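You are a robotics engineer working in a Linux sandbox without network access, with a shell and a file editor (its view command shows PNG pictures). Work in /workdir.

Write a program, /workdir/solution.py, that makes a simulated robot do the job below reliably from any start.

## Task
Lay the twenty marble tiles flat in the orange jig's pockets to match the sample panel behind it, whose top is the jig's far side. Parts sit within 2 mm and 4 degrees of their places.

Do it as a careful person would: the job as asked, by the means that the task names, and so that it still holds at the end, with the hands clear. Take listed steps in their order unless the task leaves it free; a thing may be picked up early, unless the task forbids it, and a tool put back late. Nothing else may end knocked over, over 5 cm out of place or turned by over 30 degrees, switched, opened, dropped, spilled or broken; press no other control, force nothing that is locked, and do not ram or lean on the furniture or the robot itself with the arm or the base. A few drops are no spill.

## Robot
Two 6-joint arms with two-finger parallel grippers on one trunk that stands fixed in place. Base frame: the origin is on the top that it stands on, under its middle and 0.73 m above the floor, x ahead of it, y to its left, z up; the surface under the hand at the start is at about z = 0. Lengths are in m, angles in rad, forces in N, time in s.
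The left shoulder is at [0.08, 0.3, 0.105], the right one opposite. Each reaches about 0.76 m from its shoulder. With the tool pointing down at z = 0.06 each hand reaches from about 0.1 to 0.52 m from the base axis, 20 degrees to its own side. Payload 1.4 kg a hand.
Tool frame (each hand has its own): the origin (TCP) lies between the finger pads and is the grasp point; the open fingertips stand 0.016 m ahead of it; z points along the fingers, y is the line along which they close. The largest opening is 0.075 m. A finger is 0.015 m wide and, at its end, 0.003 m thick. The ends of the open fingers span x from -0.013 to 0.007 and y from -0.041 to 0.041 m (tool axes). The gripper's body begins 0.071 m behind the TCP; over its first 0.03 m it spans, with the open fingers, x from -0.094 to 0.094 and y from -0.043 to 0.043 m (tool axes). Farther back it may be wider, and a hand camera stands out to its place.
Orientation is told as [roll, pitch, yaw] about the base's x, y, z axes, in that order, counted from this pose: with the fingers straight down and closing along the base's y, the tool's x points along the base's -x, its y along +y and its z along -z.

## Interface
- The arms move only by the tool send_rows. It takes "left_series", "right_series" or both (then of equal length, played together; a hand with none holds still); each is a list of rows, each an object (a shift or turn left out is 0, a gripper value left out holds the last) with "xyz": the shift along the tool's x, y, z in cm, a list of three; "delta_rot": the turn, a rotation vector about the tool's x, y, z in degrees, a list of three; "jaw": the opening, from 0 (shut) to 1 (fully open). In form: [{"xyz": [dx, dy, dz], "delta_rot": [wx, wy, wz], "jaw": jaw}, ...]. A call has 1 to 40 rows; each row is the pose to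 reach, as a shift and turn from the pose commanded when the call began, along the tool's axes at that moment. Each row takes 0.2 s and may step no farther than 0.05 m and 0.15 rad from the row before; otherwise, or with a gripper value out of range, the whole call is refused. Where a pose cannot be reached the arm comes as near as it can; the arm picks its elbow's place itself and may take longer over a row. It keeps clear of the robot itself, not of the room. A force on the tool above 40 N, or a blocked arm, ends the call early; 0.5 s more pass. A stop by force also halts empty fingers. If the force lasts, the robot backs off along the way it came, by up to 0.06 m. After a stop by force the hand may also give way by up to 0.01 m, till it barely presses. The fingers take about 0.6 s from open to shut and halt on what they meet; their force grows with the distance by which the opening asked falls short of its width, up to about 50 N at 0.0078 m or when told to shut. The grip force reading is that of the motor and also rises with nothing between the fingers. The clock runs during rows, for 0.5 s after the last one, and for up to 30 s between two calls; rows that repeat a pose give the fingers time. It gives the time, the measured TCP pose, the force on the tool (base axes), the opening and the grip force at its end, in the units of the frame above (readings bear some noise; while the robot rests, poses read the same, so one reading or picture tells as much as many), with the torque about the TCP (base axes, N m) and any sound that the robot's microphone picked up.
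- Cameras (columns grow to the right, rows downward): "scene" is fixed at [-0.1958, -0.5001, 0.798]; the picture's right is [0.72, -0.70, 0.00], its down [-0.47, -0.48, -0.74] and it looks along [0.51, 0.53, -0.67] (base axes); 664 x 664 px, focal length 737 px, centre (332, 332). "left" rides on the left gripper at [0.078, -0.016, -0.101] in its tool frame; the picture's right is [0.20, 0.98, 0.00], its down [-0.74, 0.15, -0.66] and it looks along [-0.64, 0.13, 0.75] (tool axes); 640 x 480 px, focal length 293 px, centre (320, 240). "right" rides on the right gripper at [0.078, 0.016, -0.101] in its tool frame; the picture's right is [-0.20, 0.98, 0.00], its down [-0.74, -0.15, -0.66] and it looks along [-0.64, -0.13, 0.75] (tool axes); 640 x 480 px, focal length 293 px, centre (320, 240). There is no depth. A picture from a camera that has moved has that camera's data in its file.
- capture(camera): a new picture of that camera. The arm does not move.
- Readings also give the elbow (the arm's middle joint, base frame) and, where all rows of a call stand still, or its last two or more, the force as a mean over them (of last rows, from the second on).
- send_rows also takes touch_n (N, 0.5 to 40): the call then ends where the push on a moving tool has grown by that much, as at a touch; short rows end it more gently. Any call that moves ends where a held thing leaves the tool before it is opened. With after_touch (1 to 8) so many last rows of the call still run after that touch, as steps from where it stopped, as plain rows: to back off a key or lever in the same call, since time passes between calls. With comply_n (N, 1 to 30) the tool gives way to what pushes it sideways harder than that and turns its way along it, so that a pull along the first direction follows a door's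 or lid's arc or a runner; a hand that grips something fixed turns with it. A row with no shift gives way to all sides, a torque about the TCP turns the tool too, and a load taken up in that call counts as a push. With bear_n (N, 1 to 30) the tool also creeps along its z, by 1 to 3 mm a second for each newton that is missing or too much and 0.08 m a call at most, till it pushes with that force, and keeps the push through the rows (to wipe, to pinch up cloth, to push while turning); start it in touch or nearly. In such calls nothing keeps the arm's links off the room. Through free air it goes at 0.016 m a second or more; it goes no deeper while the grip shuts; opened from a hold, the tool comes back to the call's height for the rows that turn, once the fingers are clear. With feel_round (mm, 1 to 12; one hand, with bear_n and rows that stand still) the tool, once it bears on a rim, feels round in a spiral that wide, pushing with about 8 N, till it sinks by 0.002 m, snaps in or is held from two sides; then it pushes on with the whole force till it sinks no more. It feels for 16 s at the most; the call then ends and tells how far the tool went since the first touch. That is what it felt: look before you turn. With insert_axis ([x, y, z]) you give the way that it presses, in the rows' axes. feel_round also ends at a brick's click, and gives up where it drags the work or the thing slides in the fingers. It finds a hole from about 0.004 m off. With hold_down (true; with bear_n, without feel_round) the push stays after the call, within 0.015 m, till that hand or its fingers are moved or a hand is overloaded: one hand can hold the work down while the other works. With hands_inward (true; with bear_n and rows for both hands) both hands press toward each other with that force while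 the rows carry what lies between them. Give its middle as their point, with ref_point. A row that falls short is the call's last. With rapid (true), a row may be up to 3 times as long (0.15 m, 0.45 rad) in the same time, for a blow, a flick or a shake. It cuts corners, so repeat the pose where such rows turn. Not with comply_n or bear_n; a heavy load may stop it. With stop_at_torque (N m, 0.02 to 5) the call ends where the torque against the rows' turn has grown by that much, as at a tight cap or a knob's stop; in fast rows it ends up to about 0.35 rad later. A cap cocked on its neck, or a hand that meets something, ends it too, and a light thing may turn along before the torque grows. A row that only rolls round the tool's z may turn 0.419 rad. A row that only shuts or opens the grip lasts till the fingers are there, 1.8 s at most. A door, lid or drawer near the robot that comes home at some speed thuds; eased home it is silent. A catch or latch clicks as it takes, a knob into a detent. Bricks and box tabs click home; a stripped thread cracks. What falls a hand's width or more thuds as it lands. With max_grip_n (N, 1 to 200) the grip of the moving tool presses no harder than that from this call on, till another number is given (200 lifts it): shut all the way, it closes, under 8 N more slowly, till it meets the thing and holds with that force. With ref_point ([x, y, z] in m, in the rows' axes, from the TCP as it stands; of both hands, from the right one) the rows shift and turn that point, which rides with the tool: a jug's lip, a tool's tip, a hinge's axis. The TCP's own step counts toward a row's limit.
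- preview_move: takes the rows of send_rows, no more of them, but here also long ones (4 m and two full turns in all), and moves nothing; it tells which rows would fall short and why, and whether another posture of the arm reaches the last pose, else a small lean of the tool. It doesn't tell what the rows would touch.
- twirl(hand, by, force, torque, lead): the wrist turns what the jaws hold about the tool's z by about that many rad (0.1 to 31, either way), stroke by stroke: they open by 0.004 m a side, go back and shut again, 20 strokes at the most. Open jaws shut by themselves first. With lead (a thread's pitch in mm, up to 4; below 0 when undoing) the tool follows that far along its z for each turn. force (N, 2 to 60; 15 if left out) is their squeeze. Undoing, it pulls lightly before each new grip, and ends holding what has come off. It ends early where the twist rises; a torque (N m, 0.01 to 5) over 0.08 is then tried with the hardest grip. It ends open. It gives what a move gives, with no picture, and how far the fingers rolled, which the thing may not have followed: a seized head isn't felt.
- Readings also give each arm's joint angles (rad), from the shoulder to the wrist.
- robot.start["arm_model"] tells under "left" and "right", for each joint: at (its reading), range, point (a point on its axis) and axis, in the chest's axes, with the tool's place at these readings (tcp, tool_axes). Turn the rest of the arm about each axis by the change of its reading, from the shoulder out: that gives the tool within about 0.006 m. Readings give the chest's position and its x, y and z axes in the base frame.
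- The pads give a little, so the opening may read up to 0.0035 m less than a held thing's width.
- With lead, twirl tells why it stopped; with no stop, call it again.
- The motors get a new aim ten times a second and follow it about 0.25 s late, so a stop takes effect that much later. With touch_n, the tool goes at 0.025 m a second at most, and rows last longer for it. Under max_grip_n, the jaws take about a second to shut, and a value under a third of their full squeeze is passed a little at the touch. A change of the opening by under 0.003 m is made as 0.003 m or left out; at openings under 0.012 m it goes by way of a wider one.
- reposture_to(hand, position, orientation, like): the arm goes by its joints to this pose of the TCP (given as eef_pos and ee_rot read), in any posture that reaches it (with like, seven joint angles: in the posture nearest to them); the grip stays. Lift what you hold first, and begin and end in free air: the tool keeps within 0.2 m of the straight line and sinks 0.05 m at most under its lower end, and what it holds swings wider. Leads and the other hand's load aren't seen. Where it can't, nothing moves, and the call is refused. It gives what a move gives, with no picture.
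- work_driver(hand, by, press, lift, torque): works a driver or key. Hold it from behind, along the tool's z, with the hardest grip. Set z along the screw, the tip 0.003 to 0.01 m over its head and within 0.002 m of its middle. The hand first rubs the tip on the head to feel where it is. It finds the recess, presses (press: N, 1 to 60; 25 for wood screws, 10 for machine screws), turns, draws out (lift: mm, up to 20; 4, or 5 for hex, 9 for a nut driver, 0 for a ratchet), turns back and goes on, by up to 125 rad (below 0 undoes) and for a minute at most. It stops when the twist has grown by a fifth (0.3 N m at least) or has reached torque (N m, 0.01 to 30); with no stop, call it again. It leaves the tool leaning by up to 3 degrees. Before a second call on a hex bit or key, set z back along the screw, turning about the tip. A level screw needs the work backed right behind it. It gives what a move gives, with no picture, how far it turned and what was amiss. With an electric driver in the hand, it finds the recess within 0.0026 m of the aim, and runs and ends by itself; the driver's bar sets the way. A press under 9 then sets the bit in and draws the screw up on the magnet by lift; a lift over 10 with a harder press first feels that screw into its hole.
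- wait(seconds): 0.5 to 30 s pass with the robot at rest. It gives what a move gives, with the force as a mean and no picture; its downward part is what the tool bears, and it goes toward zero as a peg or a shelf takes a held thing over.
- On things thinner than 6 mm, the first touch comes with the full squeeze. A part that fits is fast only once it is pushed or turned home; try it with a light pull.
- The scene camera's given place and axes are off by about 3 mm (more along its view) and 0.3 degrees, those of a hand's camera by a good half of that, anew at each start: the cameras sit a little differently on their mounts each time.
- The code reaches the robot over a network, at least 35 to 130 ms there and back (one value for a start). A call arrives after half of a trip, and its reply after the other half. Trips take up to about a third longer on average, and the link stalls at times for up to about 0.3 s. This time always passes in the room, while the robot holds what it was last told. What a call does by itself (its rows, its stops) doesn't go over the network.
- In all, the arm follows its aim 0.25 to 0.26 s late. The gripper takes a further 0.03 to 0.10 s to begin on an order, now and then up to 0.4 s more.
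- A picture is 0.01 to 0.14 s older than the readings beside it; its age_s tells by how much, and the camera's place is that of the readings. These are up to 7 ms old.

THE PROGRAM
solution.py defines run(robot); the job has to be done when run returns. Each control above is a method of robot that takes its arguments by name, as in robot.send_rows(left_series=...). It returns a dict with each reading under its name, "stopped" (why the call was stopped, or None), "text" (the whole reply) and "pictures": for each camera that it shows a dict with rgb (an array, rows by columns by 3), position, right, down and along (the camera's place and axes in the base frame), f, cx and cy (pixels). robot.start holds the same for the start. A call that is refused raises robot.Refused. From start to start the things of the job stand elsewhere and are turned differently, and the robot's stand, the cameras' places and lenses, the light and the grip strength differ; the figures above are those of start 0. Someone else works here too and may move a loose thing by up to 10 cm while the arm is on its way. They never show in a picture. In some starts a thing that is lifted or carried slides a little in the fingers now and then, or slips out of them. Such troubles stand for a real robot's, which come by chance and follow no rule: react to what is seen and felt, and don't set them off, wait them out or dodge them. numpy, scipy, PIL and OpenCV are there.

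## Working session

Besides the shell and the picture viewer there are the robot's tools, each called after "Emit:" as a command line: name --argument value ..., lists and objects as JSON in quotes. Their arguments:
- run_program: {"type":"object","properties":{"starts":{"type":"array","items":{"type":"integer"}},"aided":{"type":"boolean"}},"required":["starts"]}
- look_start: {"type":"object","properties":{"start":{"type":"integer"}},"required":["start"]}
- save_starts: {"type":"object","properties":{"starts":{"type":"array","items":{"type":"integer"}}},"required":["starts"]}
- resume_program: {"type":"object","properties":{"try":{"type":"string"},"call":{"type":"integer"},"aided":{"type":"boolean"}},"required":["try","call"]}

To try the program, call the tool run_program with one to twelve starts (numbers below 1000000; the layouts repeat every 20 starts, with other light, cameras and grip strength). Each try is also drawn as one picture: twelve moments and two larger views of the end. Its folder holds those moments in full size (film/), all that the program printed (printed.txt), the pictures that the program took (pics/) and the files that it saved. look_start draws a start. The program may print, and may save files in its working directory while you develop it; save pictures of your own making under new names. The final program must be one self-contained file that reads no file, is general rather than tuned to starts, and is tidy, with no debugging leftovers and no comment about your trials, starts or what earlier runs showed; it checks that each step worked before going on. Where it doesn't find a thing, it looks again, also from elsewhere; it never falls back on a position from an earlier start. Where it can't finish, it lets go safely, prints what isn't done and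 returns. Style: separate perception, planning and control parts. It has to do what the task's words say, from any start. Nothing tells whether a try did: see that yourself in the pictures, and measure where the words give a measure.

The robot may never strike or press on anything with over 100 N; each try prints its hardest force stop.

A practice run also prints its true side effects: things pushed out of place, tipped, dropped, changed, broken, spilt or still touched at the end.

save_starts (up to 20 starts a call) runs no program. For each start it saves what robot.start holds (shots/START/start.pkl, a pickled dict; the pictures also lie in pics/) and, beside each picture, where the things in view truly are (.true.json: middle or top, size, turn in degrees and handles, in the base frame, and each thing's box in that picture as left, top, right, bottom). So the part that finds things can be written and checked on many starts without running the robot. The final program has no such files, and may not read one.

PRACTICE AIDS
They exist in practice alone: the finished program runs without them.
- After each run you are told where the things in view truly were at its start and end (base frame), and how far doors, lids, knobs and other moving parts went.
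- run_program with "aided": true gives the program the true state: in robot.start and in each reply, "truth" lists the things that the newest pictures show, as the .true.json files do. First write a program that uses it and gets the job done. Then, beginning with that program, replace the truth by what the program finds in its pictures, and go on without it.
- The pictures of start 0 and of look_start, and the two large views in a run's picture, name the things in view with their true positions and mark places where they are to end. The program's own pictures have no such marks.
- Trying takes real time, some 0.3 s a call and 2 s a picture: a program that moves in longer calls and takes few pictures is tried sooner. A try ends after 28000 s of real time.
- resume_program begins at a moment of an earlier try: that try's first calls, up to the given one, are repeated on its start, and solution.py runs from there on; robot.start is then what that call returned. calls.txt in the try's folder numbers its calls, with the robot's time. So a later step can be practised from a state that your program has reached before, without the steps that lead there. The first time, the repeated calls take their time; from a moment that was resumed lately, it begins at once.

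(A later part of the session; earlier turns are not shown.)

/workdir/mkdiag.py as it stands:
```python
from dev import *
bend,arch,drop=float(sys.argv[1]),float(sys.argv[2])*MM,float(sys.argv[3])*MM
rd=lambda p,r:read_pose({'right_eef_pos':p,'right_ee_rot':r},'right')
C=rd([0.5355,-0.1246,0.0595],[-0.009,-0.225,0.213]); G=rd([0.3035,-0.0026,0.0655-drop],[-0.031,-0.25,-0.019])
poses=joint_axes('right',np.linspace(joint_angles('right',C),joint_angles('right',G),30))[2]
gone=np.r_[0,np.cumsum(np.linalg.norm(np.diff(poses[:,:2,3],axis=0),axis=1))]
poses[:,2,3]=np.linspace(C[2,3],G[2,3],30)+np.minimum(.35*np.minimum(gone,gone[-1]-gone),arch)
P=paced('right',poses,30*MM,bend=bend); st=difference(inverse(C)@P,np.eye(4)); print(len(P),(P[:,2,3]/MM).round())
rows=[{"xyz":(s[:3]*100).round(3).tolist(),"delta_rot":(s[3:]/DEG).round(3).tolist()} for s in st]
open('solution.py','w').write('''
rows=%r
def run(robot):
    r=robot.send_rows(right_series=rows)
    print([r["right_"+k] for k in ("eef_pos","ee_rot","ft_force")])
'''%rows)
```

```bash
cd /workdir && cat parts/e_plan.py
```

```text
# ======================================================================================
# Planning
# ======================================================================================

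POCKET_DEPTH = 3.6 * MM
FINGER_ROOM = 7 * MM
ARCH = 20 * MM
RAKE_OPENING, RAKE_DEPTH, DRAG_LENGTH = 12 * MM, 10 * MM, 60 * MM
RELAY_COST, DRAG_COST, HOPELESS = 5.0, 14.0, 45.0
QUARTER_TURNS = np.arange(4) * np.pi / 2
SMALL_TILTS, ALL_TILTS = np.arange(-20, 21, 5) * DEG, np.arange(-45, 46, 5) * DEG

Move = namedtuple("Move", "side tile grasp pocket by_rim")
Drag = namedtuple("Drag", "side tile rake shift")


def tool_poses(tile, yaws, tilts, depths):
    """Tool poses in a tile's frame, by yaw and tilt, with the fingertips so deep under its top."""
    rotation = turn_z(yaws[:, None]) @ turn_y(tilts) @ TOOL_DOWN
    return make_pose(rotation, np.multiply.outer(tile.half[2] - depths, [0, 0, 1]) - rotation @ [0, 0, TIP])


def rim_grasps(tile):
    """A tile that goes into the jig is held by its top rim, so that the fingers stay above its neighbours."""
    return tool_poses(tile, QUARTER_TURNS, SMALL_TILTS, POCKET_DEPTH)


def deep_grasps(tile):
    """Firm grasps for cramped places; the fingers may close a little askew, which turns the tile."""
    yaws = np.add.outer(QUARTER_TURNS, np.array([-10, 0, 10]) * DEG).ravel()
    return tool_poses(tile, yaws, ALL_TILTS, 11 * MM - TIP_HALF_WIDTH * np.abs(np.sin(ALL_TILTS)))


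def level_grasps(tile):
    """Grasps that close level on a tile that lies anyhow, by heading and then by place, depth and tilt."""
    axes = [axis for axis, length in zip(tile.pose[:3, :3].T, tile.size) if length > TILE_HEIGHT and abs(axis[2]) < 0.72]
    headings = make_pose(turn_z(np.add.outer([np.arctan2(y, x) for x, y, _ in axes], QUARTER_TURNS[1::2]).ravel()), [*tile.xy, 0])
    tips = list(itertools.product(np.arange(-15, 16, 5) * MM, [0], tile.corners()[:, 2].max() - np.arange(3, 22, 1.5) * MM))
    tools = make_pose(turn_y(SMALL_TILTS[::2]) @ TOOL_DOWN, np.array(tips)[:, None]) @ make_pose(position=(0, 0, -TIP))
    return inverse(tile.pose) @ headings[:, None] @ tools.reshape(-1, 4, 4)


def hold_cost(tile, grasps):
    """The cost of pads that cover little of the tile, meet it off its middle, or can't put it down flat."""
    pad = np.array(list(itertools.product((-4 * MM, 0, 4 * MM), (-1, 1), TIP - np.arange(0.5, 8) * MM)))
    inside = np.array([tile.distance(apply(tile.pose @ turned, pad * [1, grip_width(tile, turned[0]) / 2 - 5 * MM, 1])) < 0
                       for turned in grasps])
    cover = np.minimum(inside[..., pad[:, 1] < 0].mean(-1), inside[..., pad[:, 1] > 0].mean(-1))
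    slant = np.arccos(np.clip(np.abs(grasps[..., tile.half.argmin(), 2]), 0, 1))
    offset = np.linalg.norm(apply(tile.pose @ grasps, [0, 0, TIP])[..., :2] - tile.xy, axis=-1)
    return 3 * penalty(cover, 0.25, 0.9) + (slant / (30 * DEG)) ** 2 + (offset / (10 * MM)) ** 2


def nips(tile):
    """Poses in which the closing fingertips pass just over a laid tile's top."""
    return tool_poses(tile, QUARTER_TURNS, ALL_TILTS, -1.3 * MM - TIP_HALF_WIDTH * np.abs(np.sin(ALL_TILTS)))


def rakes(tile, heading, back):
    """Poses for shifting a tile along this heading, with the fingertips level with its top and so far behind its middle."""
    angles = itertools.product(range(0, 360, 15), (10, 25, 35, 45, 52, 60), range(0, 360, 45))
    poses = make_pose(Rotation.from_euler("ZYZ", list(angles), degrees=True).as_matrix() @ TOOL_DOWN)
    points = finger_points(RAKE_OPENING)
    ahead, aside, up = np.moveaxis(apply(poses, points), -1, 0)
    low = up < up.min(1, keepdims=True) + 4 * MM
    poses[:, :3, 3] = np.c_[-back - ahead.max(1, where=low, initial=-1), -aside.mean(1, where=low), tile.half[2] - up.min(1)]
    return make_pose(turn_z(heading)) @ poses[points[up.argmin(1), 2] > TIP - MM]


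def grip_width(tile, grasp):
    return tile.size[np.abs(grasp[:3, 1]).argmax()]


def penalty(value, least, ample):
    """Nothing for an ample value, rising to two at the least one, and endless below that."""
    return np.where(value < least, np.inf, 2 * np.clip((ample - value) / (ample - least), 0, 1) ** 2)


def cheapest(choices):
    """Of pairs of a cost and a choice, the cheapest choice that isn't hopeless, or None."""
    return min((pair for pair in choices if pair[0] < HOPELESS), key=lambda pair: pair[0], default=(0, None))[1]


def lowest(poses, points):
    return apply(poses, points)[..., 2].min(-1)


def folded_pose(side, swing, radius=0.22, height=0.13):
    """A pose with the arm drawn in and swung to this angle."""
    return make_pose(turn_z(swing), ARM_BASES[side] * [1, 1, 0]) @ make_pose(TOOL_DOWN, (radius, 0, height))


class Planner:
    """Chooses moves, grasps, viewpoints and routes. Costs are endless for what can't be done."""

    def __init__(self, bench, hands):
        self.bench, self.hands = bench, hands
        self.shunned, self.caution = [], 1.0
        self.parking = {side: self.parking_pose(side) for side in SIDES}

    def narrow_margins(self):
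        """Makes do with less room to spare from now on; False if it does so already."""
        before, self.caution = self.caution, 0.25
        return self.caution < before

    # ---- Costs of poses

    def body_gap(self, side, poses, other):
        """How far the arm stays from the fixtures, the tiles' tops, the mast, itself and the other arm at its pose."""
        arm = arm_spheres(side, poses)
        moving, hand = arm[..., MOVING_SPHERES, :], arm[..., HAND_SPHERES, :]
        gaps = [(box.distance(moving[..., :3]) - moving[..., 3]).min(-1) for box in self.bench.fixtures]
        gaps += [sphere_gap(moving, MAST), sphere_gap(hand, arm[..., UPPER_ARM_SPHERES, :]) + 5 * MM,
                 sphere_gap(moving, arm_spheres(other_side(side), other)) - 15 * MM,
                 (hand[..., 2] - hand[..., 3] - self.bench.headroom(hand[..., :2])).min(-1) + 5 * MM]
        return np.min(gaps, axis=0)

    def margins(self, side, poses):
        """How far the joints stay from their stops, truly and as read, and the hand from the arms' bases."""
        true = joint_angles(side, poses)
        read = true - self.hands[side].calibration.joint_offsets()
        return np.minimum(joint_margin(true), joint_margin(read)), base_gap(side, joint_axes(side, read)[2])

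    def reach_cost(self, side, poses):
        joints, bases = self.margins(side, poses)
        return penalty(joints, 0.04 * self.caution, 0.2) + penalty(bases, 3 * MM * self.caution, 18 * MM)

    def pose_cost(self, side, poses):
        cost = self.reach_cost(side, poses)
        within = np.isfinite(cost)
        if within.any():
            gaps = self.body_gap(side, poses[within], self.parking[other_side(side)])
            cost[within] += penalty(gaps, 5 * MM * self.caution, 30 * MM)
        for pose in (pose for whose, pose in self.shunned if whose == side):
            cost += 6 * np.exp(-np.sum(((poses - pose)[..., :3, :] / [0.4, 0.4, 0.4, 0.04]) ** 2, axis=(-1, -2)))
        return cost

    def work_cost(self, side, poses, rough=False):
        """The cost of coming straight down to these poses; a rough one heeds the joints alone."""
        cost = self.reach_cost if rough else self.pose_cost
        tilts = np.arccos(np.clip(-poses[..., 2, 2], -1, 1))
        return np.maximum(cost(side, poses), cost(side, raised(poses, 0.04))) + (tilts / (17 * DEG)) ** 2

    def finger_cost(self, tile, grasps):
        """The cost of the open fingers' nearness to other things, for grasps that are grouped by heading."""
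        solids = [other for other in self.bench.tiles(tile) if np.linalg.norm(other.xy - tile.xy) < 0.12]
        solids += self.bench.fixtures + jig_boxes(self.bench.jig)
        points = np.array([apply(tile.pose @ turned, finger_points(grip_width(tile, turned[0]) + 2 * FINGER_ROOM))
                           for turned in grasps])
        return penalty(np.min([box.distance(points).min(-1) for box in solids], axis=0), 0.5 * MM, 5 * MM)

    def grasp_cost(self, tile, grasps):
        """The cost of taking the tile with these grasps, for each side."""
        skew = np.arccos(np.clip(np.abs(grasps[..., :3, 1]).max(-1), 0, 1))
        costs = np.array([self.work_cost(side, tile.pose @ grasps) for side in SIDES])
        return costs + self.finger_cost(tile, grasps) + (skew / (10 * DEG)) ** 2

    def pocket_cost(self, pocket):
        """The cost of laying this pocket's tile, for each side and rim grasp."""
        tile = self.bench.proper_tile(pocket)
        return np.array([self.work_cost(side, tile.alike(tile.pose)[:, None, None] @ rim_grasps(tile)).min(0) for side in SIDES])

    # ---- Moves

    def next_move(self, active):
        """The best move or drag that brings a tile from the bench toward an empty pocket, or None."""
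        moves, free = [], [pocket for pocket in self.bench.empty_pockets() if not self.bench.is_covered(pocket)]
        for colour in TILE_SIZES:
            tiles = [tile for tile in self.bench.loose if tile.colour == colour and not tile.is_stray]
            pockets = [pocket for pocket in free if self.bench.pattern[pocket] == colour]
            if tiles and pockets:
                laying = {pocket: self.pocket_cost(pocket) for pocket in pockets}
                table = [self.moves_of(tile, laying) for tile in tiles]
                chosen = linear_sum_assignment(np.minimum([[cost for cost, _ in row] for row in table], 1e3))
                moves += [table[row][column] for row, column in zip(*chosen)]
        if all(cost > DRAG_COST for cost, _ in moves):
            moves += [self.drag_of(move.tile) for _, move in moves]
        return cheapest((cost + 1.5 * (move.side != active), move) for cost, move in moves if move)

    def moves_of(self, tile, laying):
        """For each pocket, the cost of the best move of this tile toward it, and that move."""
        rim, deep = rim_grasps(tile), deep_grasps(tile)
        by_rim, by_deep = self.grasp_cost(tile, rim), self.grasp_cost(tile, deep)
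        moves = []
        for pocket, costs in laying.items():
            relay = RELAY_COST + np.minimum(costs.min((1, 2), keepdims=True), 1) + costs.min()
            ways = (by_rim + costs, rim), (by_deep + relay, deep), (by_rim + relay + 2, rim)
            cost, grasps = min(ways, key=lambda way: way[0].min())
            side, quarter, tilt = np.unravel_index(cost.argmin(), cost.shape)
            length = np.linalg.norm(tile.xy - self.bench.proper_tile(pocket).xy)
            moves.append((cost.min() + 3 * length ** 2, Move(SIDES[side], tile, grasps[quarter, tilt], pocket, grasps is rim)))
        return moves

    def next_rescue(self):
        """The best move that takes up a stray tile, the upper ones first, or None."""
        moves = []
        for tile in self.bench.strays():
            grasps = level_grasps(tile)
            cost = self.grasp_cost(tile, grasps) + hold_cost(tile, grasps)
            side, heading, best = np.unravel_index(cost.argmin(), cost.shape)
            pockets = [pocket for pocket in self.bench.empty_pockets() + POCKETS if self.bench.pattern[pocket] == tile.colour]
            moves.append((cost.min() - tile.pose[2, 3] / MM, Move(SIDES[side], tile, grasps[heading, best], pockets[0], False)))
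        return cheapest(moves)

    def best_nip(self, tile, lengthwise):
        """The best nip along or across a laid tile: its cost, the side and the pose."""
        local = nips(tile)[int(lengthwise)::2].reshape(-1, 4, 4)
        costs = np.array([self.work_cost(side, tile.pose @ local) for side in SIDES])
        side, best = np.unravel_index(costs.argmin(), costs.shape)
        return costs.min(), SIDES[side], local[best]

    def rake_cost(self, poses, solids):
        """The cost of these poses for each side, given that the fingers sink from there among these solids."""
        costs = np.array([self.work_cost(side, poses) for side in SIDES])
        within = np.isfinite(costs).any(0)
        points = apply(raised(poses[within], -RAKE_DEPTH), finger_points(RAKE_OPENING + FINGER_ROOM))
        costs[:, within] += penalty(np.min([box.distance(points).min(-1) for box in solids], axis=0), 1 * MM, 8 * MM)
        return costs

    def drag_of(self, tile):
        """The cost of the best drag of a tile that is hard to take, to where it is easier, and that drag.

        Fingertips that reach down behind the tile are surer of it than ones that only press on its top.
        """
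        if self.grasp_cost(tile, deep_grasps(tile)).min() < DRAG_COST - RELAY_COST:
            return np.inf, None
        solids = self.bench.tiles(tile) + self.bench.fixtures + jig_boxes(self.bench.jig)[1:]
        best = np.inf, None
        for heading in np.arange(0, 360, 45) * DEG:
            way = turn_z(heading)[:, 0]
            path = tile.pose @ make_pose(position=np.outer(np.linspace(0.15, 1, 8), DRAG_LENGTH * way))
            there, swept = tile.moved_to(path[-1], None), apply(path, probes(tile.size)[2])
            if not self.bench.is_open(there.xy) or any(box.distance(swept).min() < 2 * MM for box in solids):
                continue
            before, after = np.linalg.norm([tile.xy, there.xy] - self.bench.jig[:2, 3], axis=1)
            gain = min(self.grasp_cost(there, deep_grasps(there)).min(), 15) + 60 * (after - before) + 6 * abs(way[0] * way[1])
            for back, doubt in ((np.abs(way) @ tile.half + 4 * MM, 4), (0, 14)):
                local = rakes(tile, heading, back)
                costs = np.maximum(*(self.rake_cost(place @ local, solids) for place in (tile.pose, there.pose)))
                side, chosen = np.unravel_index(costs.argmin(), costs.shape)
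                cost = DRAG_COST + (costs.min() + gain + doubt) / 2
                best = min(best, (cost, Drag(SIDES[side], tile, local[chosen], DRAG_LENGTH * way)), key=lambda entry: entry[0])
        return best

    def laying_cost(self, hand, places):
        """The cost of laying the held tile at these poses in the jig, as it now lies between the fingers."""
        poses = places @ inverse(hand.load.pose)
        return np.where(lowest(poses, finger_points(hand.opening)) < LAID_TOP - 8 * MM, np.inf, self.work_cost(hand.side, poses))

    def pocket_place(self, hand, pocket):
        """The pose in the pocket at which the held tile can best be laid, or None."""
        places = hand.load.alike(pocket_pose(self.bench.jig, pocket))
        cost = self.laying_cost(hand, places)
        return places[cost.argmin()] if cost.min() < 6 + RELAY_COST else None

    def ground_place(self, hand, pocket):
        """The pose on free ground from which the held tile can best go on to the pocket, or None.

        A tile that is held on its edge is tipped so far that it falls flat.
        """
        spots, room = self.bench.free_spots()
        tips = turn(np.outer([0, -44, 44, -136, 136], hand.load.pose[1, :3]) * DEG)
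        tilts = np.arccos(np.clip(-tips[:, 2] @ hand.load.pose[2, :3], -1, 1))
        turns = (turn_z(np.arange(0, 360, 20)[:, None] * DEG) @ tips[tilts <= min(tilts[0], 52 * DEG)]).reshape(-1, 3, 3)
        heights = np.abs(turns[:, 2]) @ hand.load.half
        places = make_pose(turns, spots[:, None] + np.outer(heights, [0, 0, 1])).reshape(-1, 4, 4)
        cost = penalty(room, 35 * MM, 55 * MM) + 8 * np.sum((spots - pocket_pose(self.bench.jig, pocket)[:3, 3]) ** 2, axis=1)
        cost = np.add.outer(cost, 12 * (turns[:, 2, 2] < 0.99)).ravel()
        laying, rim = np.minimum(self.pocket_cost(pocket), 3 * RELAY_COST), rim_grasps(hand.load)

        def ranked(chosen, rough):
            total = cost[chosen] + self.work_cost(hand.side, places[chosen] @ inverse(hand.load.pose), rough)
            chosen, total = chosen[np.isfinite(total)], total[np.isfinite(total)]
            level = make_pose(turn_z(yaw_of(places[chosen])), places[chosen, :3, 3])
            picks = np.array([self.work_cost(side, level[:, None, None] @ rim, rough) for side in SIDES])
            return chosen[np.argsort(total + (picks + laying[:, None]).min((0, 2, 3)).clip(0, 30))]

        order = ranked(np.arange(len(places)), rough=True)
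        batches = (ranked(order[first:first + 300], rough=False) for first in range(0, len(order), 300))
        return next((places[batch[0]] for batch in batches if len(batch)), None)

    # ---- Where to stand and look

    def parking_pose(self, side):
        poses = folded_pose(side, OUTWARD[side] * np.arange(70, -21, -10) * DEG)
        gaps = self.body_gap(side, poses, folded_pose(other_side(side), 0.0))
        return poses[np.argmax(np.minimum(gaps, 40 * MM))]

    def viewpoint(self, sides, target, distance, direction=(0, 0, -1), tried=()):
        """A side and a tool pose whose camera sees the target, along direction and unlike the tried views; or None."""
        yaws, tilts = np.arange(0, 360, 15) * DEG, np.arange(-60, 21, 10) * DEG
        rotations = (turn_z(yaws[:, None]) @ turn_y(tilts) @ TOOL_DOWN).reshape(-1, 3, 3)
        best = np.inf, None
        for side, stretch in itertools.product(sides, (1, 1.25, 1.5)):
            hand = self.hands[side]
            ray = hand.mount[:3, :3] @ turn_x(17 * DEG)[:, 2]
            poses = make_pose(rotations, target - rotations @ (hand.mount[:3, 3] + stretch * distance * ray))
            cost = self.pose_cost(side, poses) + 4 * (1 - rotations @ ray @ direction) + 2 * (stretch - 1)
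            cost += penalty(lowest(poses, finger_points(MAX_OPENING)) - self.carry_height(), 0, 20 * MM)
            cost += np.linalg.norm(poses[:, :3, 3] - hand.pose[:3, 3], axis=1)
            for eye in tried:
                cost += 3 * np.exp(-np.sum((apply(poses, hand.mount[:3, 3]) - eye) ** 2, axis=1) / (0.5 * distance) ** 2)
            if cost.min() < best[0]:
                best = cost.min(), (side, poses[cost.argmin()])
        return best[1]

    # ---- Routes

    def carry_height(self):
        return max([LAID_TOP] + [tile.corners()[:, 2].max() for tile in self.bench.loose]) + 14 * MM

    def hover(self, hand, pose):
        """The pose raised, if need be, till the load and the fingers at any opening clear all tiles."""
        outline = np.concatenate([hand.outline(), finger_points(MAX_OPENING)])
        return raised(pose, max(self.carry_height() - lowest(pose, outline), 0))

    def route(self, hand, goal):
        """Poses that lead to the goal by way of the joints, clear of everything; None if there is no such way.

        Where there is room the way is arched, since the soft arm may dip as it goes.
        """
        side, outline = hand.side, hand.outline()
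        start, end = joint_angles(side, hand.pose), joint_angles(side, goal)
        ways = [[start, end]]
        for radius, height in ((0.3, 0.07), (0.22, 0.1), (0.3, 0.18)):
            def drawn_in(swing, twist):
                return np.r_[joint_angles(side, folded_pose(side, swing, radius, height))[:5], twist]
            ways += [[start, drawn_in(*(start + end)[[0, 5]] / 2), end], [start, drawn_in(*start[[0, 5]]), end],
                     [start, drawn_in(*end[[0, 5]]), end], [start, drawn_in(*start[[0, 5]]), drawn_in(*end[[0, 5]]), end]]
        best = 0.0, None
        for arch, way in itertools.product((ARCH, 0), ways):
            poses = joint_axes(side, np.concatenate([np.linspace(a, b, 30) for a, b in zip(way, way[1:])]))[2]
            heights = lowest(poses, outline)
            gone = np.r_[0, np.cumsum(np.linalg.norm(np.diff(poses[:, :2, 3], axis=0), axis=1))]
            level = np.linspace(heights[0], heights[-1], len(poses)) + np.minimum(0.35 * np.minimum(gone, gone[-1] - gone), arch)
            poses = raised(poses, (level if len(way) == 2 else np.maximum(level, heights)) - heights)
            joints, bases = self.margins(side, poses)
            joint_gaps = np.interp(joints, (-0.3, 0, 0.05), (-15 * MM, 2 * MM, 28 * MM))
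            gaps = np.min([self.body_gap(side, poses, self.hands[other_side(side)].pose), bases + 10 * MM, joint_gaps]
                          + [box.distance(apply(poses, outline)).min(-1) for box in self.bench.fixtures], axis=0)
            wanted = np.clip(min(gaps[0], gaps[-1]) - 2 * MM, -0.02, 0.025)
            if gaps.min() >= wanted:
                return poses
            if gaps.min() > best[0]:
                best = gaps.min(), poses
        return best[1]
```

```bash
cd /workdir && cat parts/f_control.py
```

```text
# ======================================================================================
# Control
# ======================================================================================

GRIP_FORCE = 20
MOST_ROWS = 40
LAG_LIMIT = np.array([15 * MM, 15 * MM, 20 * MM, 3 * DEG, 3 * DEG, 3 * DEG])
# How a tile lies between the fingers, in the tool's axes: as it was gripped, and after it has slid.
GRIP_SPREAD = spread(1 * MM, 0.5 * MM, 1 * MM, 0.5 * DEG, 1.5 * DEG, 0.6 * DEG)
SLIDE_SPREAD = spread(3 * MM, 0.5 * MM, 2.5 * MM, 0.5 * DEG, 5 * DEG, 0.6 * DEG)


class Setback(Exception):
    """A step that didn't work out; the job goes on from wherever that left it."""


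class Shortfall(Setback):
    """The arm has come as near to a pose as it can."""


class Slip(Setback):
    """A tile has left the fingers about here."""

    def __init__(self, tile):
        super().__init__(f"a {tile.colour} tile slipped out of the fingers")
        self.tile = tile


def read_pose(reply, side):
    return make_pose(Rotation.from_euler("xyz", reply[side + "_ee_rot"]).as_matrix() @ TOOL_DOWN, reply[side + "_eef_pos"])


def paced(side, poses, stride, swivel=0.11, bend=0.055):
    """Rows along a path, evenly paced but for a gentle start and end; shoulder and elbow go slowly, lest the arm sway."""
    poses = np.array(poses)
    steps, bends = difference(poses[1:], poses[:-1]), np.abs(np.diff(joint_angles(side, poses)[:, 1:3], axis=0))
    lengths = np.max([np.linalg.norm(steps[:, :3], axis=1) / stride, np.linalg.norm(steps[:, 3:], axis=1) / swivel,
                      bends.max(1) / bend], axis=0)
    marks = np.r_[0, np.cumsum(lengths + 1e-6)]
    strides = np.ones(int(np.ceil(marks[-1])))
    if len(strides) > 2:
        strides = np.r_[0.4, strides, 0.3]
    places = np.interp(np.cumsum(strides) / strides.sum() * marks[-1], marks, np.arange(len(poses)))
    index = np.minimum(places.astype(int), len(steps) - 1)
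    return nudge(poses[index], steps[index] * (places - index)[:, None])


class Hand:
    """One arm with its gripper and camera. Poses given to it are true ones, not read ones."""

    def __init__(self, robot, side):
        self.robot, self.side = robot, side
        self.command, self.lag = read_pose(robot.start, side), np.zeros(6)
        self.calibration = Calibration(side, self.command)
        self.note(robot.start)
        picture = robot.start["pictures"][side]
        self.stated_mount = inverse(self.read) @ stated_pose(picture)
        self.mount, self.mount_quality = self.stated_mount, 0.0
        self.load, self.load_shows = None, False
        self.check_mount(picture)

    def check_mount(self, picture):
        """Takes the camera's place on the hand from this picture if the fingers show better in it than before."""
        mount, quality = fit_mount(picture, self.mount, self.opening)
        if quality > self.mount_quality:
            self.mount, self.mount_quality = mount, quality

    def note(self, reply):
        self.read, self.opening = read_pose(reply, self.side), reply[self.side + "_gripper_width"]
        self.squeezes = reply[self.side + "_gripper_force"] > 4
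        self.calibration.follow(self.read)

    @property
    def pose(self):
        return self.calibration.true_pose(self.read)

    def outline(self):
        """Points of the fingers and of their load, in the tool's frame."""
        return np.concatenate([finger_points(self.opening)] + ([self.load.corners()] if self.load else []))

    def play(self, commands, opening=None, **options):
        """Sends commanded poses as rows, in one call, and checks how it ended."""
        steps = difference(inverse(self.command) @ np.array(commands), np.eye(4))
        rows = [{"xyz": (step[:3] * 100).tolist(), "delta_rot": (step[3:] / DEG).tolist()} for step in steps]
        if opening is not None:
            rows = [dict(row, jaw=float(np.clip(opening / MAX_OPENING, 0, 1))) for row in rows]
        try:
            reply = self.robot.send_rows(**{self.side + "_series": rows}, **options)
        except self.robot.Refused as refusal:
            raise Setback(f"a move was refused: {refusal}") from refusal
        trailing = difference(self.command, self.read)
        self.note(reply)
        fell_short = any(key.startswith(self.side + " hand out of reach") for key in reply)
        if reply["stopped"]:
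            self.command, self.lag = self.read, np.zeros(6)
        else:
            self.command = nudge(self.read, trailing) if fell_short else commands[-1]
        if self.load and not self.grips(grip_width(self.load, inverse(self.load.pose))):
            fallen, self.load = self.load_in_world(), None
            raise Slip(fallen)
        if reply["stopped"]:
            raise Setback(reply["stopped"])
        if fell_short:
            raise Shortfall(f"the {self.side} hand fell short")

    def move(self, poses, opening=None, touching=False):
        """Goes through these poses; in free air it learns by how much the soft arm trails its command."""
        commands = [nudge(self.calibration.read_pose(pose), self.lag) for pose in poses]
        for first in range(0, len(commands), MOST_ROWS):
            self.play(commands[first:first + MOST_ROWS], opening)
        if not touching:
            self.lag = np.clip(self.lag + 0.7 * (difference(self.command, self.read) - self.lag), -LAG_LIMIT, LAG_LIMIT)

    def catch_up(self):
        """In free air the arm is never far from its command, so any more than that is an error in the record of it."""
        trailing = difference(self.command, self.read)
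        excess = trailing - np.clip(trailing, -LAG_LIMIT / 2, LAG_LIMIT / 2)
        if excess.any():
            self.command, self.lag = nudge(self.read, trailing - excess), trailing - excess

    def shift(self, goal, stride=12 * MM, **options):
        self.move(paced(self.side, [self.pose, goal], stride), **options)

    def miss(self, goal):
        """How far the fingertips are from where the goal has them: sideways, counting the turn, and in height."""
        step = carried_step(self.pose[:3, 3], apply(self.pose, [0, 0, TIP + 5 * MM])) @ difference(goal, self.pose)
        return np.linalg.norm(step[:2]) + 0.02 * abs(step[5]), abs(step[2])

    def settle(self, goal, sideways, upright):
        """Corrects the pose till it is so near the goal, but doesn't go on pressing against what is in the way."""
        free_lag = self.lag
        for tries in range(10):
            if np.all(np.array(self.miss(goal)) < np.array([sideways, upright]) * (1 + 0.08 * tries)):
                return
            if tries > 1 and max(self.miss(goal)) > 11 * MM:
                break
            self.shift(goal, 7 * MM)
        if max(self.miss(goal)) > 4 * MM:
            self.lag = free_lag
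            raise Setback(f"the {self.side} hand is held off its place")

    def set_opening(self, opening):
        self.play([self.command], opening, max_grip_n=GRIP_FORCE)

    def grips(self, width):
        return self.squeezes and self.opening > width - 4.5 * MM

    def release(self, room):
        self.load = None
        self.set_opening(self.opening + room)

    def take(self, tile):
        """Notes that the shut fingers hold this tile, which they have squared up and centred."""
        pose = inverse(self.pose) @ tile.face_up().pose
        across = np.argmax(np.abs(pose[1, :3]))
        rotation = turn(np.cross(pose[:3, across] * np.sign(pose[1, across]), [0, 1, 0])) @ pose[:3, :3]
        self.load = Tile(tile.colour, make_pose(rotation, pose[:3, 3] * [1, 0, 1]), GRIP_SPREAD)

    def in_base_axes(self, covariance):
        axes = np.kron(np.eye(2), self.pose[:3, :3])
        return axes @ covariance @ axes.T

    def load_in_world(self):
        return self.load.moved_to(self.pose @ self.load.prior[0], self.in_base_axes(GRIP_SPREAD))

    def learn(self, view, held):
        """Takes over where a fitted picture has the camera and the held tile."""
        self.calibration.learn(self.mount, view)
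        self.load_shows = held is not None and held.match > 0 and held.match + held.support > 0.8
        if self.load_shows:
            self.load.pose = self.mount @ inverse(view.pose) @ held.pose
            self.load.prior = self.mount @ inverse(view.prior[0]) @ held.prior[0], GRIP_SPREAD

    def capture(self):
        picture = self.robot.capture(camera=self.side)["pictures"][self.side]
        self.read = stated_pose(picture) @ inverse(self.stated_mount)
        self.calibration.follow(self.read)
        return picture

    def view_of(self, picture):
        """The picture with the pose that the calibration expects of the camera."""
        view = View(picture, *self.calibration.expect(self.mount)[:2])
        view.cover_hand(self.mount, self.opening)
        return view
```

```bash
cd /workdir && sed -n 1,260p parts/g_job.py
```

```text
MOST_STEPS, MOST_SETBACKS, MOST_NIPS = 220, 45, 4


class Job:
    """The work, step by step; each step looks at how it went."""

    def __init__(self, robot):
        self.robot = robot
        self.hands = {side: Hand(robot, side) for side in SIDES}
        self.bench = self.planner = self.move = self.aim = None
        self.active, self.parked, self.setbacks = "left", set(), 0
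        self.fallen, self.mislaid, self.askew, self.scene_shift = [], [], [], np.eye(4)

    def attempt(self, action, *arguments):
        """What the action gives, or None after a setback.

        A fallen tile is to be looked for; any other failure counts against the pose that the hand was making for.
        """
        try:
            return action(*arguments)
        except Setback as setback:
            print(f"Setback: {setback}")
            self.setbacks += 1
            if isinstance(setback, Slip):
                self.fallen.append(setback.tile)
            elif self.aim:
                self.planner.shunned.append(self.aim)
            self.aim = None

    # ---- Moving

    def rise(self, hand, extra=0.0):
        if hand.squeezes and not hand.load:
            hand.release(10 * MM)
        goal = raised(self.planner.hover(hand, hand.pose), extra)
        if goal[2, 3] - hand.pose[2, 3] > 6 * MM:
            with contextlib.suppress(Shortfall):
                hand.shift(goal, 8 * MM)

    def follow_route(self, hand, goal, opening=None):
        self.rise(hand)
        route = self.planner.route(hand, goal)
        if route is None:
            raise Setback(f"the {hand.side} hand has no clear way")
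        hand.move(paced(hand.side, route, 30 * MM), None if hand.load else opening)
        hand.catch_up()

    def park(self, *sides):
        for side in sides:
            if side not in self.parked:
                self.follow_route(self.hands[side], self.planner.parking[side], MAX_OPENING)
                self.parked.add(side)

    def park_both(self):
        self.park(self.active, other_side(self.active))

    def travel(self, hand, goal, opening=MAX_OPENING):
        """Brings a hand over the goal, with the other one out of its way."""
        self.aim = hand.side, goal
        self.park(other_side(hand.side))
        self.active = hand.side
        self.parked.discard(hand.side)
        self.follow_route(hand, self.planner.hover(hand, goal), opening)

    # ---- Looking

    def robot_spheres(self, looking=None):
        arms = [arm_spheres(side, hand.pose)[HAND_SPHERES.stop if side == looking else 0:] for side, hand in self.hands.items()]
        return np.concatenate([MAST] + arms)

    def look(self, hand):
        """Takes in a picture from the hand's camera; returns its view and the loose tiles that it measured."""
        view = hand.view_of(hand.capture())
        view.cover_solids(self.bench.fixtures, self.robot_spheres(hand.side))
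        held = hand.load_in_world() if hand.load else None
        if held:
            place_held(view, held, hand.in_base_axes(SLIDE_SPREAD))
        measured = self.bench.study(view, held)
        if measured is None:
            raise Setback(f"the {hand.side} camera's picture doesn't match the jig")
        hand.learn(view, held)
        self.bench.weigh_laid(view, held)
        return view, measured

    def tour(self, action, target, distance, count, sides=SIDES, direction=(0, 0, -1)):
        """Brings a camera to one viewpoint of the target after another, and yields what action(hand) gives there."""
        def visit(hand, pose):
            self.travel(hand, pose)
            return action(hand)

        eyes = []
        for _ in range(count):
            viewpoint = self.planner.viewpoint(sides, target, distance, direction, eyes)
            if viewpoint is None:
                return
            hand, pose = self.hands[viewpoint[0]], viewpoint[1]
            eyes.append(apply(pose, hand.mount[:3, 3]))
            if outcome := self.attempt(visit, hand, pose):
                yield outcome

    def scene_view(self, reply=None):
        """The scene camera's view, and the spheres round the robot at that time."""
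        picture = (reply or self.robot.capture(camera="scene"))["pictures"]["scene"]
        return View(picture, stated_pose(picture), spread(*[1e-6] * 6)), self.robot_spheres()

    def study_scene(self, view, spheres):
        view.pose = self.scene_shift @ view.pose
        view.prior = view.pose, view.covariance
        if self.bench.pattern is None:
            self.bench.pattern = read_panel(view, self.bench.jig)[0]
        view.cover_solids(self.bench.fixtures, spheres)
        self.bench.study(view)

    # ---- Getting to know the bench

    def survey(self):
        scenes, seen = self.seek_jig_in_scene()
        self.set_up(self.seek_jig_by_hand() if seen is None else seen)
        self.attempt(self.park_both)
        scenes.append(self.scene_view())
        doubt = 25 * MM if seen is None else 0.008 * np.linalg.norm(scenes[0][0].eye - seen[:3, 3])
        for side in SIDES[::-1]:
            self.hands[side].calibration.doubt_base(doubt)
            for distance, first in ((0.26, True), (0.2, False)):
                calibrate = functools.partial(self.calibrate, with_mount=first)
                if not any(self.tour(calibrate, self.bench.jig[:3, 3], distance, 5, [side])):
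                    raise Setback(f"the {side} camera can't make out the jig")
        shift = self.anchor_world()
        if seen is not None:
            self.scene_shift = shift
        for scene in scenes:
            self.study_scene(*scene)
        panel, facing = apply(self.bench.jig, PANEL_MIDDLE), self.bench.jig[:3, :3] @ turn_y(30 * DEG)[:, 0]
        if self.bench.pattern is None and not any(self.tour(self.read_sample, panel, 0.32, 6, SIDES, facing)):
            raise Setback("the sample panel can't be read")

    def set_up(self, jig):
        self.bench = Bench(jig)
        self.planner = Planner(self.bench, self.hands)
        self.parked.clear()

    def anchor_world(self):
        """Shifts the jig to where the two hands' views agree that it is; returns that shift."""
        shift = -np.mean([hand.calibration.base_shift for hand in self.hands.values()], axis=0)
        for hand in self.hands.values():
            hand.calibration.shift_world(shift)
        shift = make_pose(position=[*shift, 0])
        self.set_up(shift @ self.bench.jig)
        return shift

    def swing(self, hand, angle, radius):
        """Draws an arm in to this radius and swings it outward to this angle, high over the bench."""
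        start = joint_angles(hand.side, hand.pose)
        drawn_in = joint_angles(hand.side, folded_pose(hand.side, start[0], radius))
        swung = np.r_[OUTWARD[hand.side] * angle, drawn_in[1:]]
        angles = np.r_[np.linspace(start, drawn_in, 20), np.linspace(drawn_in, swung, 20)]
        hand.move(paced(hand.side, joint_axes(hand.side, angles)[2], 30 * MM))

    def seek_jig_in_scene(self):
        """Views from the scene camera, with the arms ever elsewhere till the jig shows well; and its pose or None."""
        scenes = [self.scene_view(self.robot.start)]
        jig, support = find_jig(scenes[0][0])
        for radius in (0.22, 0.34):
            if support < 0.7:
                for side, hand in self.hands.items():
                    in_the_way = OUTWARD[side] * scenes[0][0].eye[1] > 0.3
                    self.attempt(self.swing, hand, 70 * DEG if in_the_way else 0, radius)
                scenes.append(self.scene_view())
                jig, support = max((jig, support), find_jig(scenes[-1][0]), key=lambda found: found[1])
        return scenes, jig if support > 0.3 else None

    def seek_jig_by_hand(self):
        for angle, hand in itertools.product((-35 * DEG, -10 * DEG), self.hands.values()):
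            self.attempt(self.swing, hand, angle, 0.2)
            view = hand.view_of(hand.capture())
            self.attempt(self.swing, hand, 0, 0.2)
            jig = match_jig(view)
            if jig is not None and align_with_jig(view, jig):
                return jig
        raise Setback("the jig can't be found")

    def calibrate(self, hand, with_mount):
        """Learns where the hand truly is from a view of the empty jig; False if the jig doesn't show."""
        picture = hand.capture()
        if with_mount:
            hand.check_mount(picture)
        view = hand.view_of(picture)
        if not align_with_jig(view, self.bench.jig):
            return False
        hand.learn(view, None)
        return True

    def read_sample(self, hand):
        self.bench.pattern = read_panel(hand.view_of(hand.capture()), self.bench.jig)[0]
        return self.bench.pattern is not None

    # ---- Finding tiles

    def looks_round(self):
        """Looks for loose tiles, ever more thoroughly, and yields after each look."""
        for afresh in (False, True):
            self.park_both()
            self.bench.bare &= not afresh
            self.study_scene(*self.scene_view())
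            yield
            visited = []
            while (spot := self.bench.unseen_spot(visited)) is not None:
                visited.append(spot)
                yield any(self.tour(self.look, spot, 0.22, 2))
            while self.mislaid:
                tile = self.mislaid.pop()
                yield self.bench.lacks(tile.colour) and self.hunt(tile, 0.13)

    def hunt(self, lost, reach, only_seems_flat=False):
        """Looks from up to three sides for a tile that was last known near here, however it lies; tells if it was found."""
        known, views, spot = self.bench.tiles(), [], np.r_[lost.xy, TILE_HEIGHT]
        for view, measured in self.tour(self.look, spot, 0.15 + reach, 3):
            if only_seems_flat:
                self.bench.strike_off(lost)
            new = [tile for tile in measured if tile in self.bench.loose
                   and tile.colour == lost.colour and not any(same_place(tile, other) for other in known)]
            if any(np.linalg.norm(tile.xy - lost.xy) < reach or not self.bench.lacks(lost.colour) for tile in new):
                return True
            views.append(view)
            stray = find_stray(views, lost.colour, spot, reach, self.bench.jig, self.bench.tiles()) if len(views) > 1 else None
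            if stray and stray.match > 0.14:
                self.bench.add_stray(stray)
                return True
        return False

    def recover(self, hand):
        """Lifts the hand well clear of a tile that has fallen, and finds that tile."""
        lost = self.fallen.pop()
        self.attempt(self.rise, hand, 0.05)
        if not (self.hunt(lost, 0.075) or self.hunt(lost, 0.13)):
            self.mislaid.append(lost)

    def sight(self, hand, tile, must_show=True):
        """The tile as the hand's camera now measures it."""
        for seen in self.look(hand)[1]:
            if seen.colour == tile.colour and same_place(seen, tile):
                seen.pose = max(seen.alike(seen.pose), key=lambda pose: pose[:3, 0] @ tile.pose[:3, 0])
                return seen
        if not must_show and tile in self.bench.loose:
            return tile
        self.bench.strike_off(tile)
        missed_before = any(same_place(tile, other) for other in self.mislaid)
        (self.askew if missed_before else self.mislaid).append(tile)
        raise Setback(f"a {tile.colour} tile isn't where it was")

    # ---- Moving a tile

    def pick(self, move):
        hand, width = self.hands[move.side], grip_width(move.tile, move.grasp)
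        self.travel(hand, move.tile.pose @ move.grasp, width + 2 * FINGER_ROOM)
        tile = self.sight(hand, move.tile)
        goal = tile.pose @ move.grasp
        cost = self.planner.finger_cost(tile, move.grasp[None, None]) + self.planner.work_cost(hand.side, goal[None])
```

```bash
cd /workdir && sed -n 260,520p parts/g_job.py
```

```text
        cost = self.planner.finger_cost(tile, move.grasp[None, None]) + self.planner.work_cost(hand.side, goal[None])
        if not np.isfinite(cost):
            raise Setback(f"there is no room to take a {tile.colour} tile this way")
        hand.settle(raised(goal, 18 * MM), 2.5 * MM, 8 * MM)
        for tries in range(3):
            hand.settle(goal, 2 * MM, 1.5 * MM)
            tile = self.sight(hand, tile, must_show=False)
            goal = tile.pose @ move.grasp
            hand.settle(goal, 1.5 * MM, 0.7 * MM)
            hand.set_opening(0)
            gripped = hand.grips(width) and hand.opening < width + 4.5 * MM
            if gripped and (tries == 2 or hand.miss(goal)[1] < (1.1 if move.by_rim else 3) * MM):
                break
            hand.set_opening(width + 2 * FINGER_ROOM)
            if not gripped:
                raise Setback(f"the fingers didn't get hold of a {tile.colour} tile")
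        self.bench.strike_off(tile)
        self.lift(hand, tile, move)

    def rescue(self, move):
        """Takes up a stray tile; should that fail, it has to be found anew."""
        hand, width, goal = self.hands[move.side], grip_width(move.tile, move.grasp), move.tile.pose @ move.grasp
        self.travel(hand, goal, width + 2 * FINGER_ROOM)
        self.look(hand)
        self.fallen.append(move.tile)
        if move.tile not in self.bench.loose:
            raise Setback(f"a stray {move.tile.colour} tile isn't where it was")
        self.bench.loose.remove(move.tile)
        hand.settle(raised(goal, 22 * MM), 2 * MM, 8 * MM)
        hand.settle(goal, 1.5 * MM, 1 * MM)
        hand.set_opening(0)
        if not hand.grips(width):
            raise Setback(f"the fingers didn't get hold of a stray {move.tile.colour} tile")
        self.fallen.pop()
        self.lift(hand, move.tile, move)

    def lift(self, hand, tile, move):
        hand.take(tile)
        self.move = move
        self.rise(hand)

    def deliver(self, hand):
        """Tries once to lay the held tile; else puts it down where it can be taken better."""
        place = self.planner.pocket_place(hand, self.move.pocket) if self.move.by_rim else None
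        self.move = self.move._replace(by_rim=False)
        if place is None:
            self.put_down(hand)
        else:
            self.lay(hand, place)

    def put_down(self, hand):
        place = self.planner.ground_place(hand, self.move.pocket)
        if place is None:
            self.study_scene(*self.scene_view())
            place = self.planner.ground_place(hand, self.move.pocket)
        if place is None:
            self.let_go(hand)
            raise Setback("there is no good place to put a tile down")
        self.travel(hand, place @ inverse(hand.load.pose))
        self.look(hand)
        tile = hand.load.moved_to(place, None)
        if any(other.distance(tile.corners()).min() < 8 * MM or same_place(other, tile) for other in self.bench.loose):
            raise Setback("a place on the bench is no longer free")
        hand.settle(raised(place, 11 * MM) @ inverse(hand.load.pose), 3 * MM, 2.5 * MM)
        hand.shift(raised(place, -0.5 * MM) @ inverse(hand.load.pose), 3 * MM, touching=True)
        tile.pose[:2, 3] = (hand.pose @ hand.load.pose)[:2, 3]
        (self.fallen if self.move.tile.is_stray or place[2, 2] < 0.99 else self.bench.loose).append(tile)
        hand.release(10 * MM)
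        self.rise(hand)

    def let_go(self, hand):
        """Sets the held tile down on whatever is under it."""
        corners = apply(hand.pose, hand.load.corners())
        below = LAID_TOP if over_jig(self.bench.jig, corners[:, :2]).any() else 0
        hand.shift(raised(hand.pose, below - corners[:, 2].min()), 4 * MM, touching=True)
        self.fallen.append(hand.load_in_world())
        hand.release(10 * MM)

    def load_miss(self, hand, goal):
        """How far sideways a new picture has the held tile from this pose."""
        self.look(hand)
        if not hand.load_shows:
            raise Setback("the held tile can't be made out")
        return hand.miss(goal @ inverse(hand.load.pose))[0]

    def line_up(self, hand, place):
        """Holds the tile just over its pocket's ribs, as exactly as the camera can tell."""
        over = raised(place, RIB_TOP - FLOOR + 3.5 * MM)
        for _ in range(3):
            hand.settle(over @ inverse(hand.load.pose), 0.7 * MM, 1.7 * MM)
            if self.load_miss(hand, over) < 0.9 * MM:
                return

    def ease_in(self, hand, place):
        """Lowers the tile into the pocket, circling ever wider; tells whether it sank between the ribs."""
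        goal = raised(place, -1 * MM) @ inverse(hand.load.pose)
        ring, approach = turn_z(np.linspace(0, 2 * np.pi, 9))[:, :, 0], [*paced(hand.side, [hand.pose, goal], 3 * MM), goal]
        for radius in (1.6 * MM, 3 * MM, 4.2 * MM):
            hand.move([*approach, *make_pose(position=radius * ring) @ goal, goal], touching=True)
            if (hand.pose @ hand.load.pose)[2, 3] - place[2, 3] < 4.2 * MM:
                return True
            approach = []
        return False

    def lay(self, hand, place):
        self.travel(hand, place @ inverse(hand.load.pose))
        self.load_miss(hand, place)
        if not np.isfinite(self.planner.laying_cost(hand, place[None])):
            raise Setback("the tile has slid too far in the fingers to be laid")
        hand.settle(raised(place, TILE_HEIGHT + 6 * MM) @ inverse(hand.load.pose), 1.3 * MM, 4 * MM)
        for _ in range(3):
            self.line_up(hand, place)
            if self.ease_in(hand, place):
                break
        self.bench.mark_laid(self.move.pocket)
        hand.release(3.8 * MM)
        self.leave_tile(hand)

    def leave_tile(self, hand):
        hand.shift(raised(hand.pose, 12 * MM), 5 * MM)
        hand.shift(raised(hand.pose, 16 * MM), opening=MAX_OPENING)
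        self.look(hand)

    # ---- Shifting a tile with the fingertips

    def drag(self, drag):
        """Sets the fingertips down behind a tile, or on it, and slides it along the bench."""
        hand = self.hands[drag.side]
        self.travel(hand, drag.tile.pose @ drag.rake, RAKE_OPENING + 2 * FINGER_ROOM)
        tile = self.sight(hand, drag.tile, must_show=False)
        hand.set_opening(RAKE_OPENING)
        hand.settle(raised(tile.pose @ drag.rake, 5 * MM), 2 * MM, 2 * MM)
        path = tile.pose @ make_pose(position=np.linspace(0, drag.shift, 13))
        sunk = raised(path @ drag.rake, -RAKE_DEPTH)
        hand.move([*paced(hand.side, [hand.pose, sunk[0]], 3 * MM), *sunk], touching=True)
        shifted = tile.moved_to(path[-1], None)
        self.bench.strike_off(tile)
        self.bench.loose.append(shifted)
        self.rise(hand, 10 * MM)
        hand.set_opening(RAKE_OPENING + 2 * FINGER_ROOM)
        found = [seen.xy for seen in self.look(hand)[1] if seen.colour == tile.colour]
        if not any(np.linalg.norm(xy - shifted.xy) < 0.6 * DRAG_LENGTH for xy in found):
            raise Setback(f"a {tile.colour} tile isn't where it was to slide")

    def nip_home(self, tile):
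        """Closes the fingertips just over the laid tiles; that pushes one that hangs on a rib into its pocket."""
        rise = np.abs((inverse(tile.pose) @ tile.likeliest)[2, :2]) * tile.half[:2]
        lengthwise = not tile.nips[-1] if tile.nips else bool(rise[0] > rise[1] + 0.5 * MM)
        tile.nips.append(lengthwise)
        cost, side, nip = self.planner.best_nip(tile, lengthwise)
        if not np.isfinite(cost):
            raise Setback(f"a {tile.colour} tile in the jig is out of reach")
        hand, width, goal = self.hands[side], grip_width(tile, nip), tile.pose @ nip
        self.travel(hand, goal, width + 2 * FINGER_ROOM)
        for height in (9 * MM, 0):
            self.look(hand)
            hand.settle(raised(goal, height), 0.8 * MM + height / 6, 0.8 * MM + height / 4)
        hand.set_opening(width - 7 * MM)
        hand.set_opening(width + FINGER_ROOM)
        tile.forget()
        self.leave_tile(hand)

    # ---- Checking the laid tiles

    def make_sure(self, tile):
        """Looks at a laid tile from other sides till it is plain how it lies."""
        views = self.tour(self.look, tile.pose[:3, 3], 0.18, 3)
        while abs(tile.seating) < PLAIN_SEATING and not tile.is_missing and next(views, None):
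            pass

    def inspect(self):
        """Judges all laid tiles afresh."""
        for tile in self.bench.laid.values():
            tile.forget()
        list(self.tour(self.look, self.bench.jig[:3, 3], 0.21, 3))
        for tile in self.bench.laid.values():
            self.make_sure(tile)

    def faults(self):
        return [pocket for pocket, tile in self.bench.laid.items()
                if tile.is_missing or tile.seating < (0 if len(tile.nips) < MOST_NIPS else -PLAIN_SEATING)]

    def mend(self, pocket):
        tile = self.bench.laid[pocket]
        self.make_sure(tile)
        if pocket not in self.faults():
            return
        if tile.is_missing:
            self.fallen.append(self.bench.laid.pop(pocket))
        elif len(tile.nips) < MOST_NIPS:
            self.nip_home(tile)
        else:
            self.bench.loose.append(self.bench.laid.pop(pocket).moved_to(tile.likeliest, None))

    # ---- The whole job

    def step(self):
        """Does the next piece of work; False when nothing more can be done."""
        hand = self.hands[self.active]
        if hand.load:
            self.deliver(hand)
        elif self.fallen:
            self.recover(hand)
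        elif self.askew:
            self.hunt(self.askew.pop(), 0.04, only_seems_flat=True)
        elif move := self.planner.next_rescue():
            self.rescue(move)
        elif self.faults():
            self.mend(self.faults()[0])
        elif not self.bench.empty_pockets():
            self.inspect()
            return bool(self.faults())
        elif (move := self.planner.next_move(self.active)) is None:
            return any(self.planner.next_move(self.active) or self.planner.next_rescue() or self.faults()
                       for _ in self.looks_round()) or self.planner.narrow_margins()
        elif isinstance(move, Drag):
            self.drag(move)
        else:
            self.pick(move)
        return True

    def work(self):
        self.survey()
        for _ in range(MOST_STEPS):
            if self.setbacks > MOST_SETBACKS or self.attempt(self.step) is False:
                return

    def finish(self):
        """Puts down what is still held and takes both hands out of the way."""
        hand = self.hands[self.active]
        for release in (self.put_down, self.put_down, self.let_go, self.let_go) if self.planner else ():
            if hand.load:
                self.attempt(release, hand)
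            if not hand.load:
                self.attempt(self.park_both)

    def undone(self):
        if self.bench is None or self.bench.pattern is None:
            return ["no tile is laid"]
        return [f"no {self.bench.pattern[pocket]} tile lies flat in the pocket at row {pocket[0] + 1}, column {pocket[1] + 1}"
                for pocket in self.bench.empty_pockets() + self.faults()]


def run(robot):
    job = Job(robot)
    try:
        job.work()
    except Setback as setback:
        print(f"Stopped: {setback}")
    job.finish()
    print("\n".join(f"Not done: {what}" for what in job.undone()) or "All twenty tiles lie in their pockets.")
```

```bash
cd /workdir && python mkdiag.py 0.055 20 0
```

```text
27 [63. 73. 79. 81. 81. 81. 81. 81. 82. 82. 82. 82. 82. 83. 83. 83. 83. 84. 84. 84. 83. 79. 76. 73. 70. 67. 66.]
```

Emit:
resume_program --try "032_start78" --call 491

```text
start 78: the program ran to its end; ended at 768 s after 1 calls; force stops 0; side effects: wm tile16 is still touched; picture: runs/040_start78/film.png
truly, at the start (base frame, m): white marble tile middle [0.196, -0.07, 0.008], turned -90.0 degrees; white marble tile middle [0.373, -0.238, 0.008], turned -74.0 degrees; green marble tile middle [0.285, 0.366, 0.008], turned -100.0 degrees; red marble square middle [0.485, 0.354, 0.008], turned -85.0 degrees; white marble tile middle [0.178, 0.204, 0.008], turned -66.0 degrees; yellow marble square middle [0.448, -0.078, 0.008], turned 25.0 degrees; green marble tile middle [0.337, 0.35, 0.008], turned -96.0 degrees; white marble tile middle [0.122, -0.164, 0.008], turned 136.0 degrees; green marble tile middle [0.222, 0.344, 0.008], turned -116.0 degrees; green marble tile middle [0.345, 0.231, 0.008], turned -100.0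 degrees; green marble tile middle [0.373, -0.147, 0.008], turned -100.0 degrees; white marble tile middle [0.275, -0.091, 0.008], turned -163.0 degrees; white marble tile middle [0.439, -0.256, 0.008], turned -78.0 degrees; yellow marble square middle [0.483, 0.194, 0.008], turned -48.0 degrees; green marble tile middle [0.231, 0.228, 0.008], turned -92.0 degrees; red marble square middle [0.537, -0.121, 0.008], turned -165.0 degrees
truly, at the end (base frame, m): white marble tile middle [0.378, 0.066, 0.016], turned 0.0 degrees; white marble tile middle [0.288, -0.026, 0.016], turned -180.0 degrees; green marble tile middle [0.318, 0.126, 0.016], turned -180.0 degrees; green marble tile middle [0.378, -0.026, 0.016], turned 0.0 degrees; red marble square middle [0.393, 0.095, 0.016], turned 90.0 degrees; white marble tile middle [0.363, 0.111, 0.016], turned -90.0 degrees; yellow marble square middle [0.393, 0.005, 0.016], turned 1.0 degrees; green marble tile middle [0.333, 0.081, 0.016], turned 90.0 degrees; white marble tile middle [0.272, 0.02, 0.016], turned 90.0 degrees; green marble tile middle [0.272, 0.111, 0.016], turned 90.0 degrees; green marble tile middle [0.363, 0.02, 0.016], turned 89.0 degrees; green marble tile middle [0.423, -0.011, 0.016], turned -90.0 degrees; white marble tile middle [0.424, 0.081, 0.016], turned 90.0 degrees; white marble tile middle [0.333, -0.011, 0.016], turned -90.0 degrees; yellow marble square middle [0.302, 0.095, 0.016], turned -90.0 degrees; green marble tile middle [0.288, 0.066, 0.016], turned -180.0 degrees
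[[0.3022, -0.0037, 0.0621], [-0.04, -0.234, -0.017], [0.8, 2.2, 0.7]]
```

```bash
cd /workdir && cp v/final_030.py solution.py && ls runs | tail -3
```

```text
038_start78
039_start78
040_start78
```

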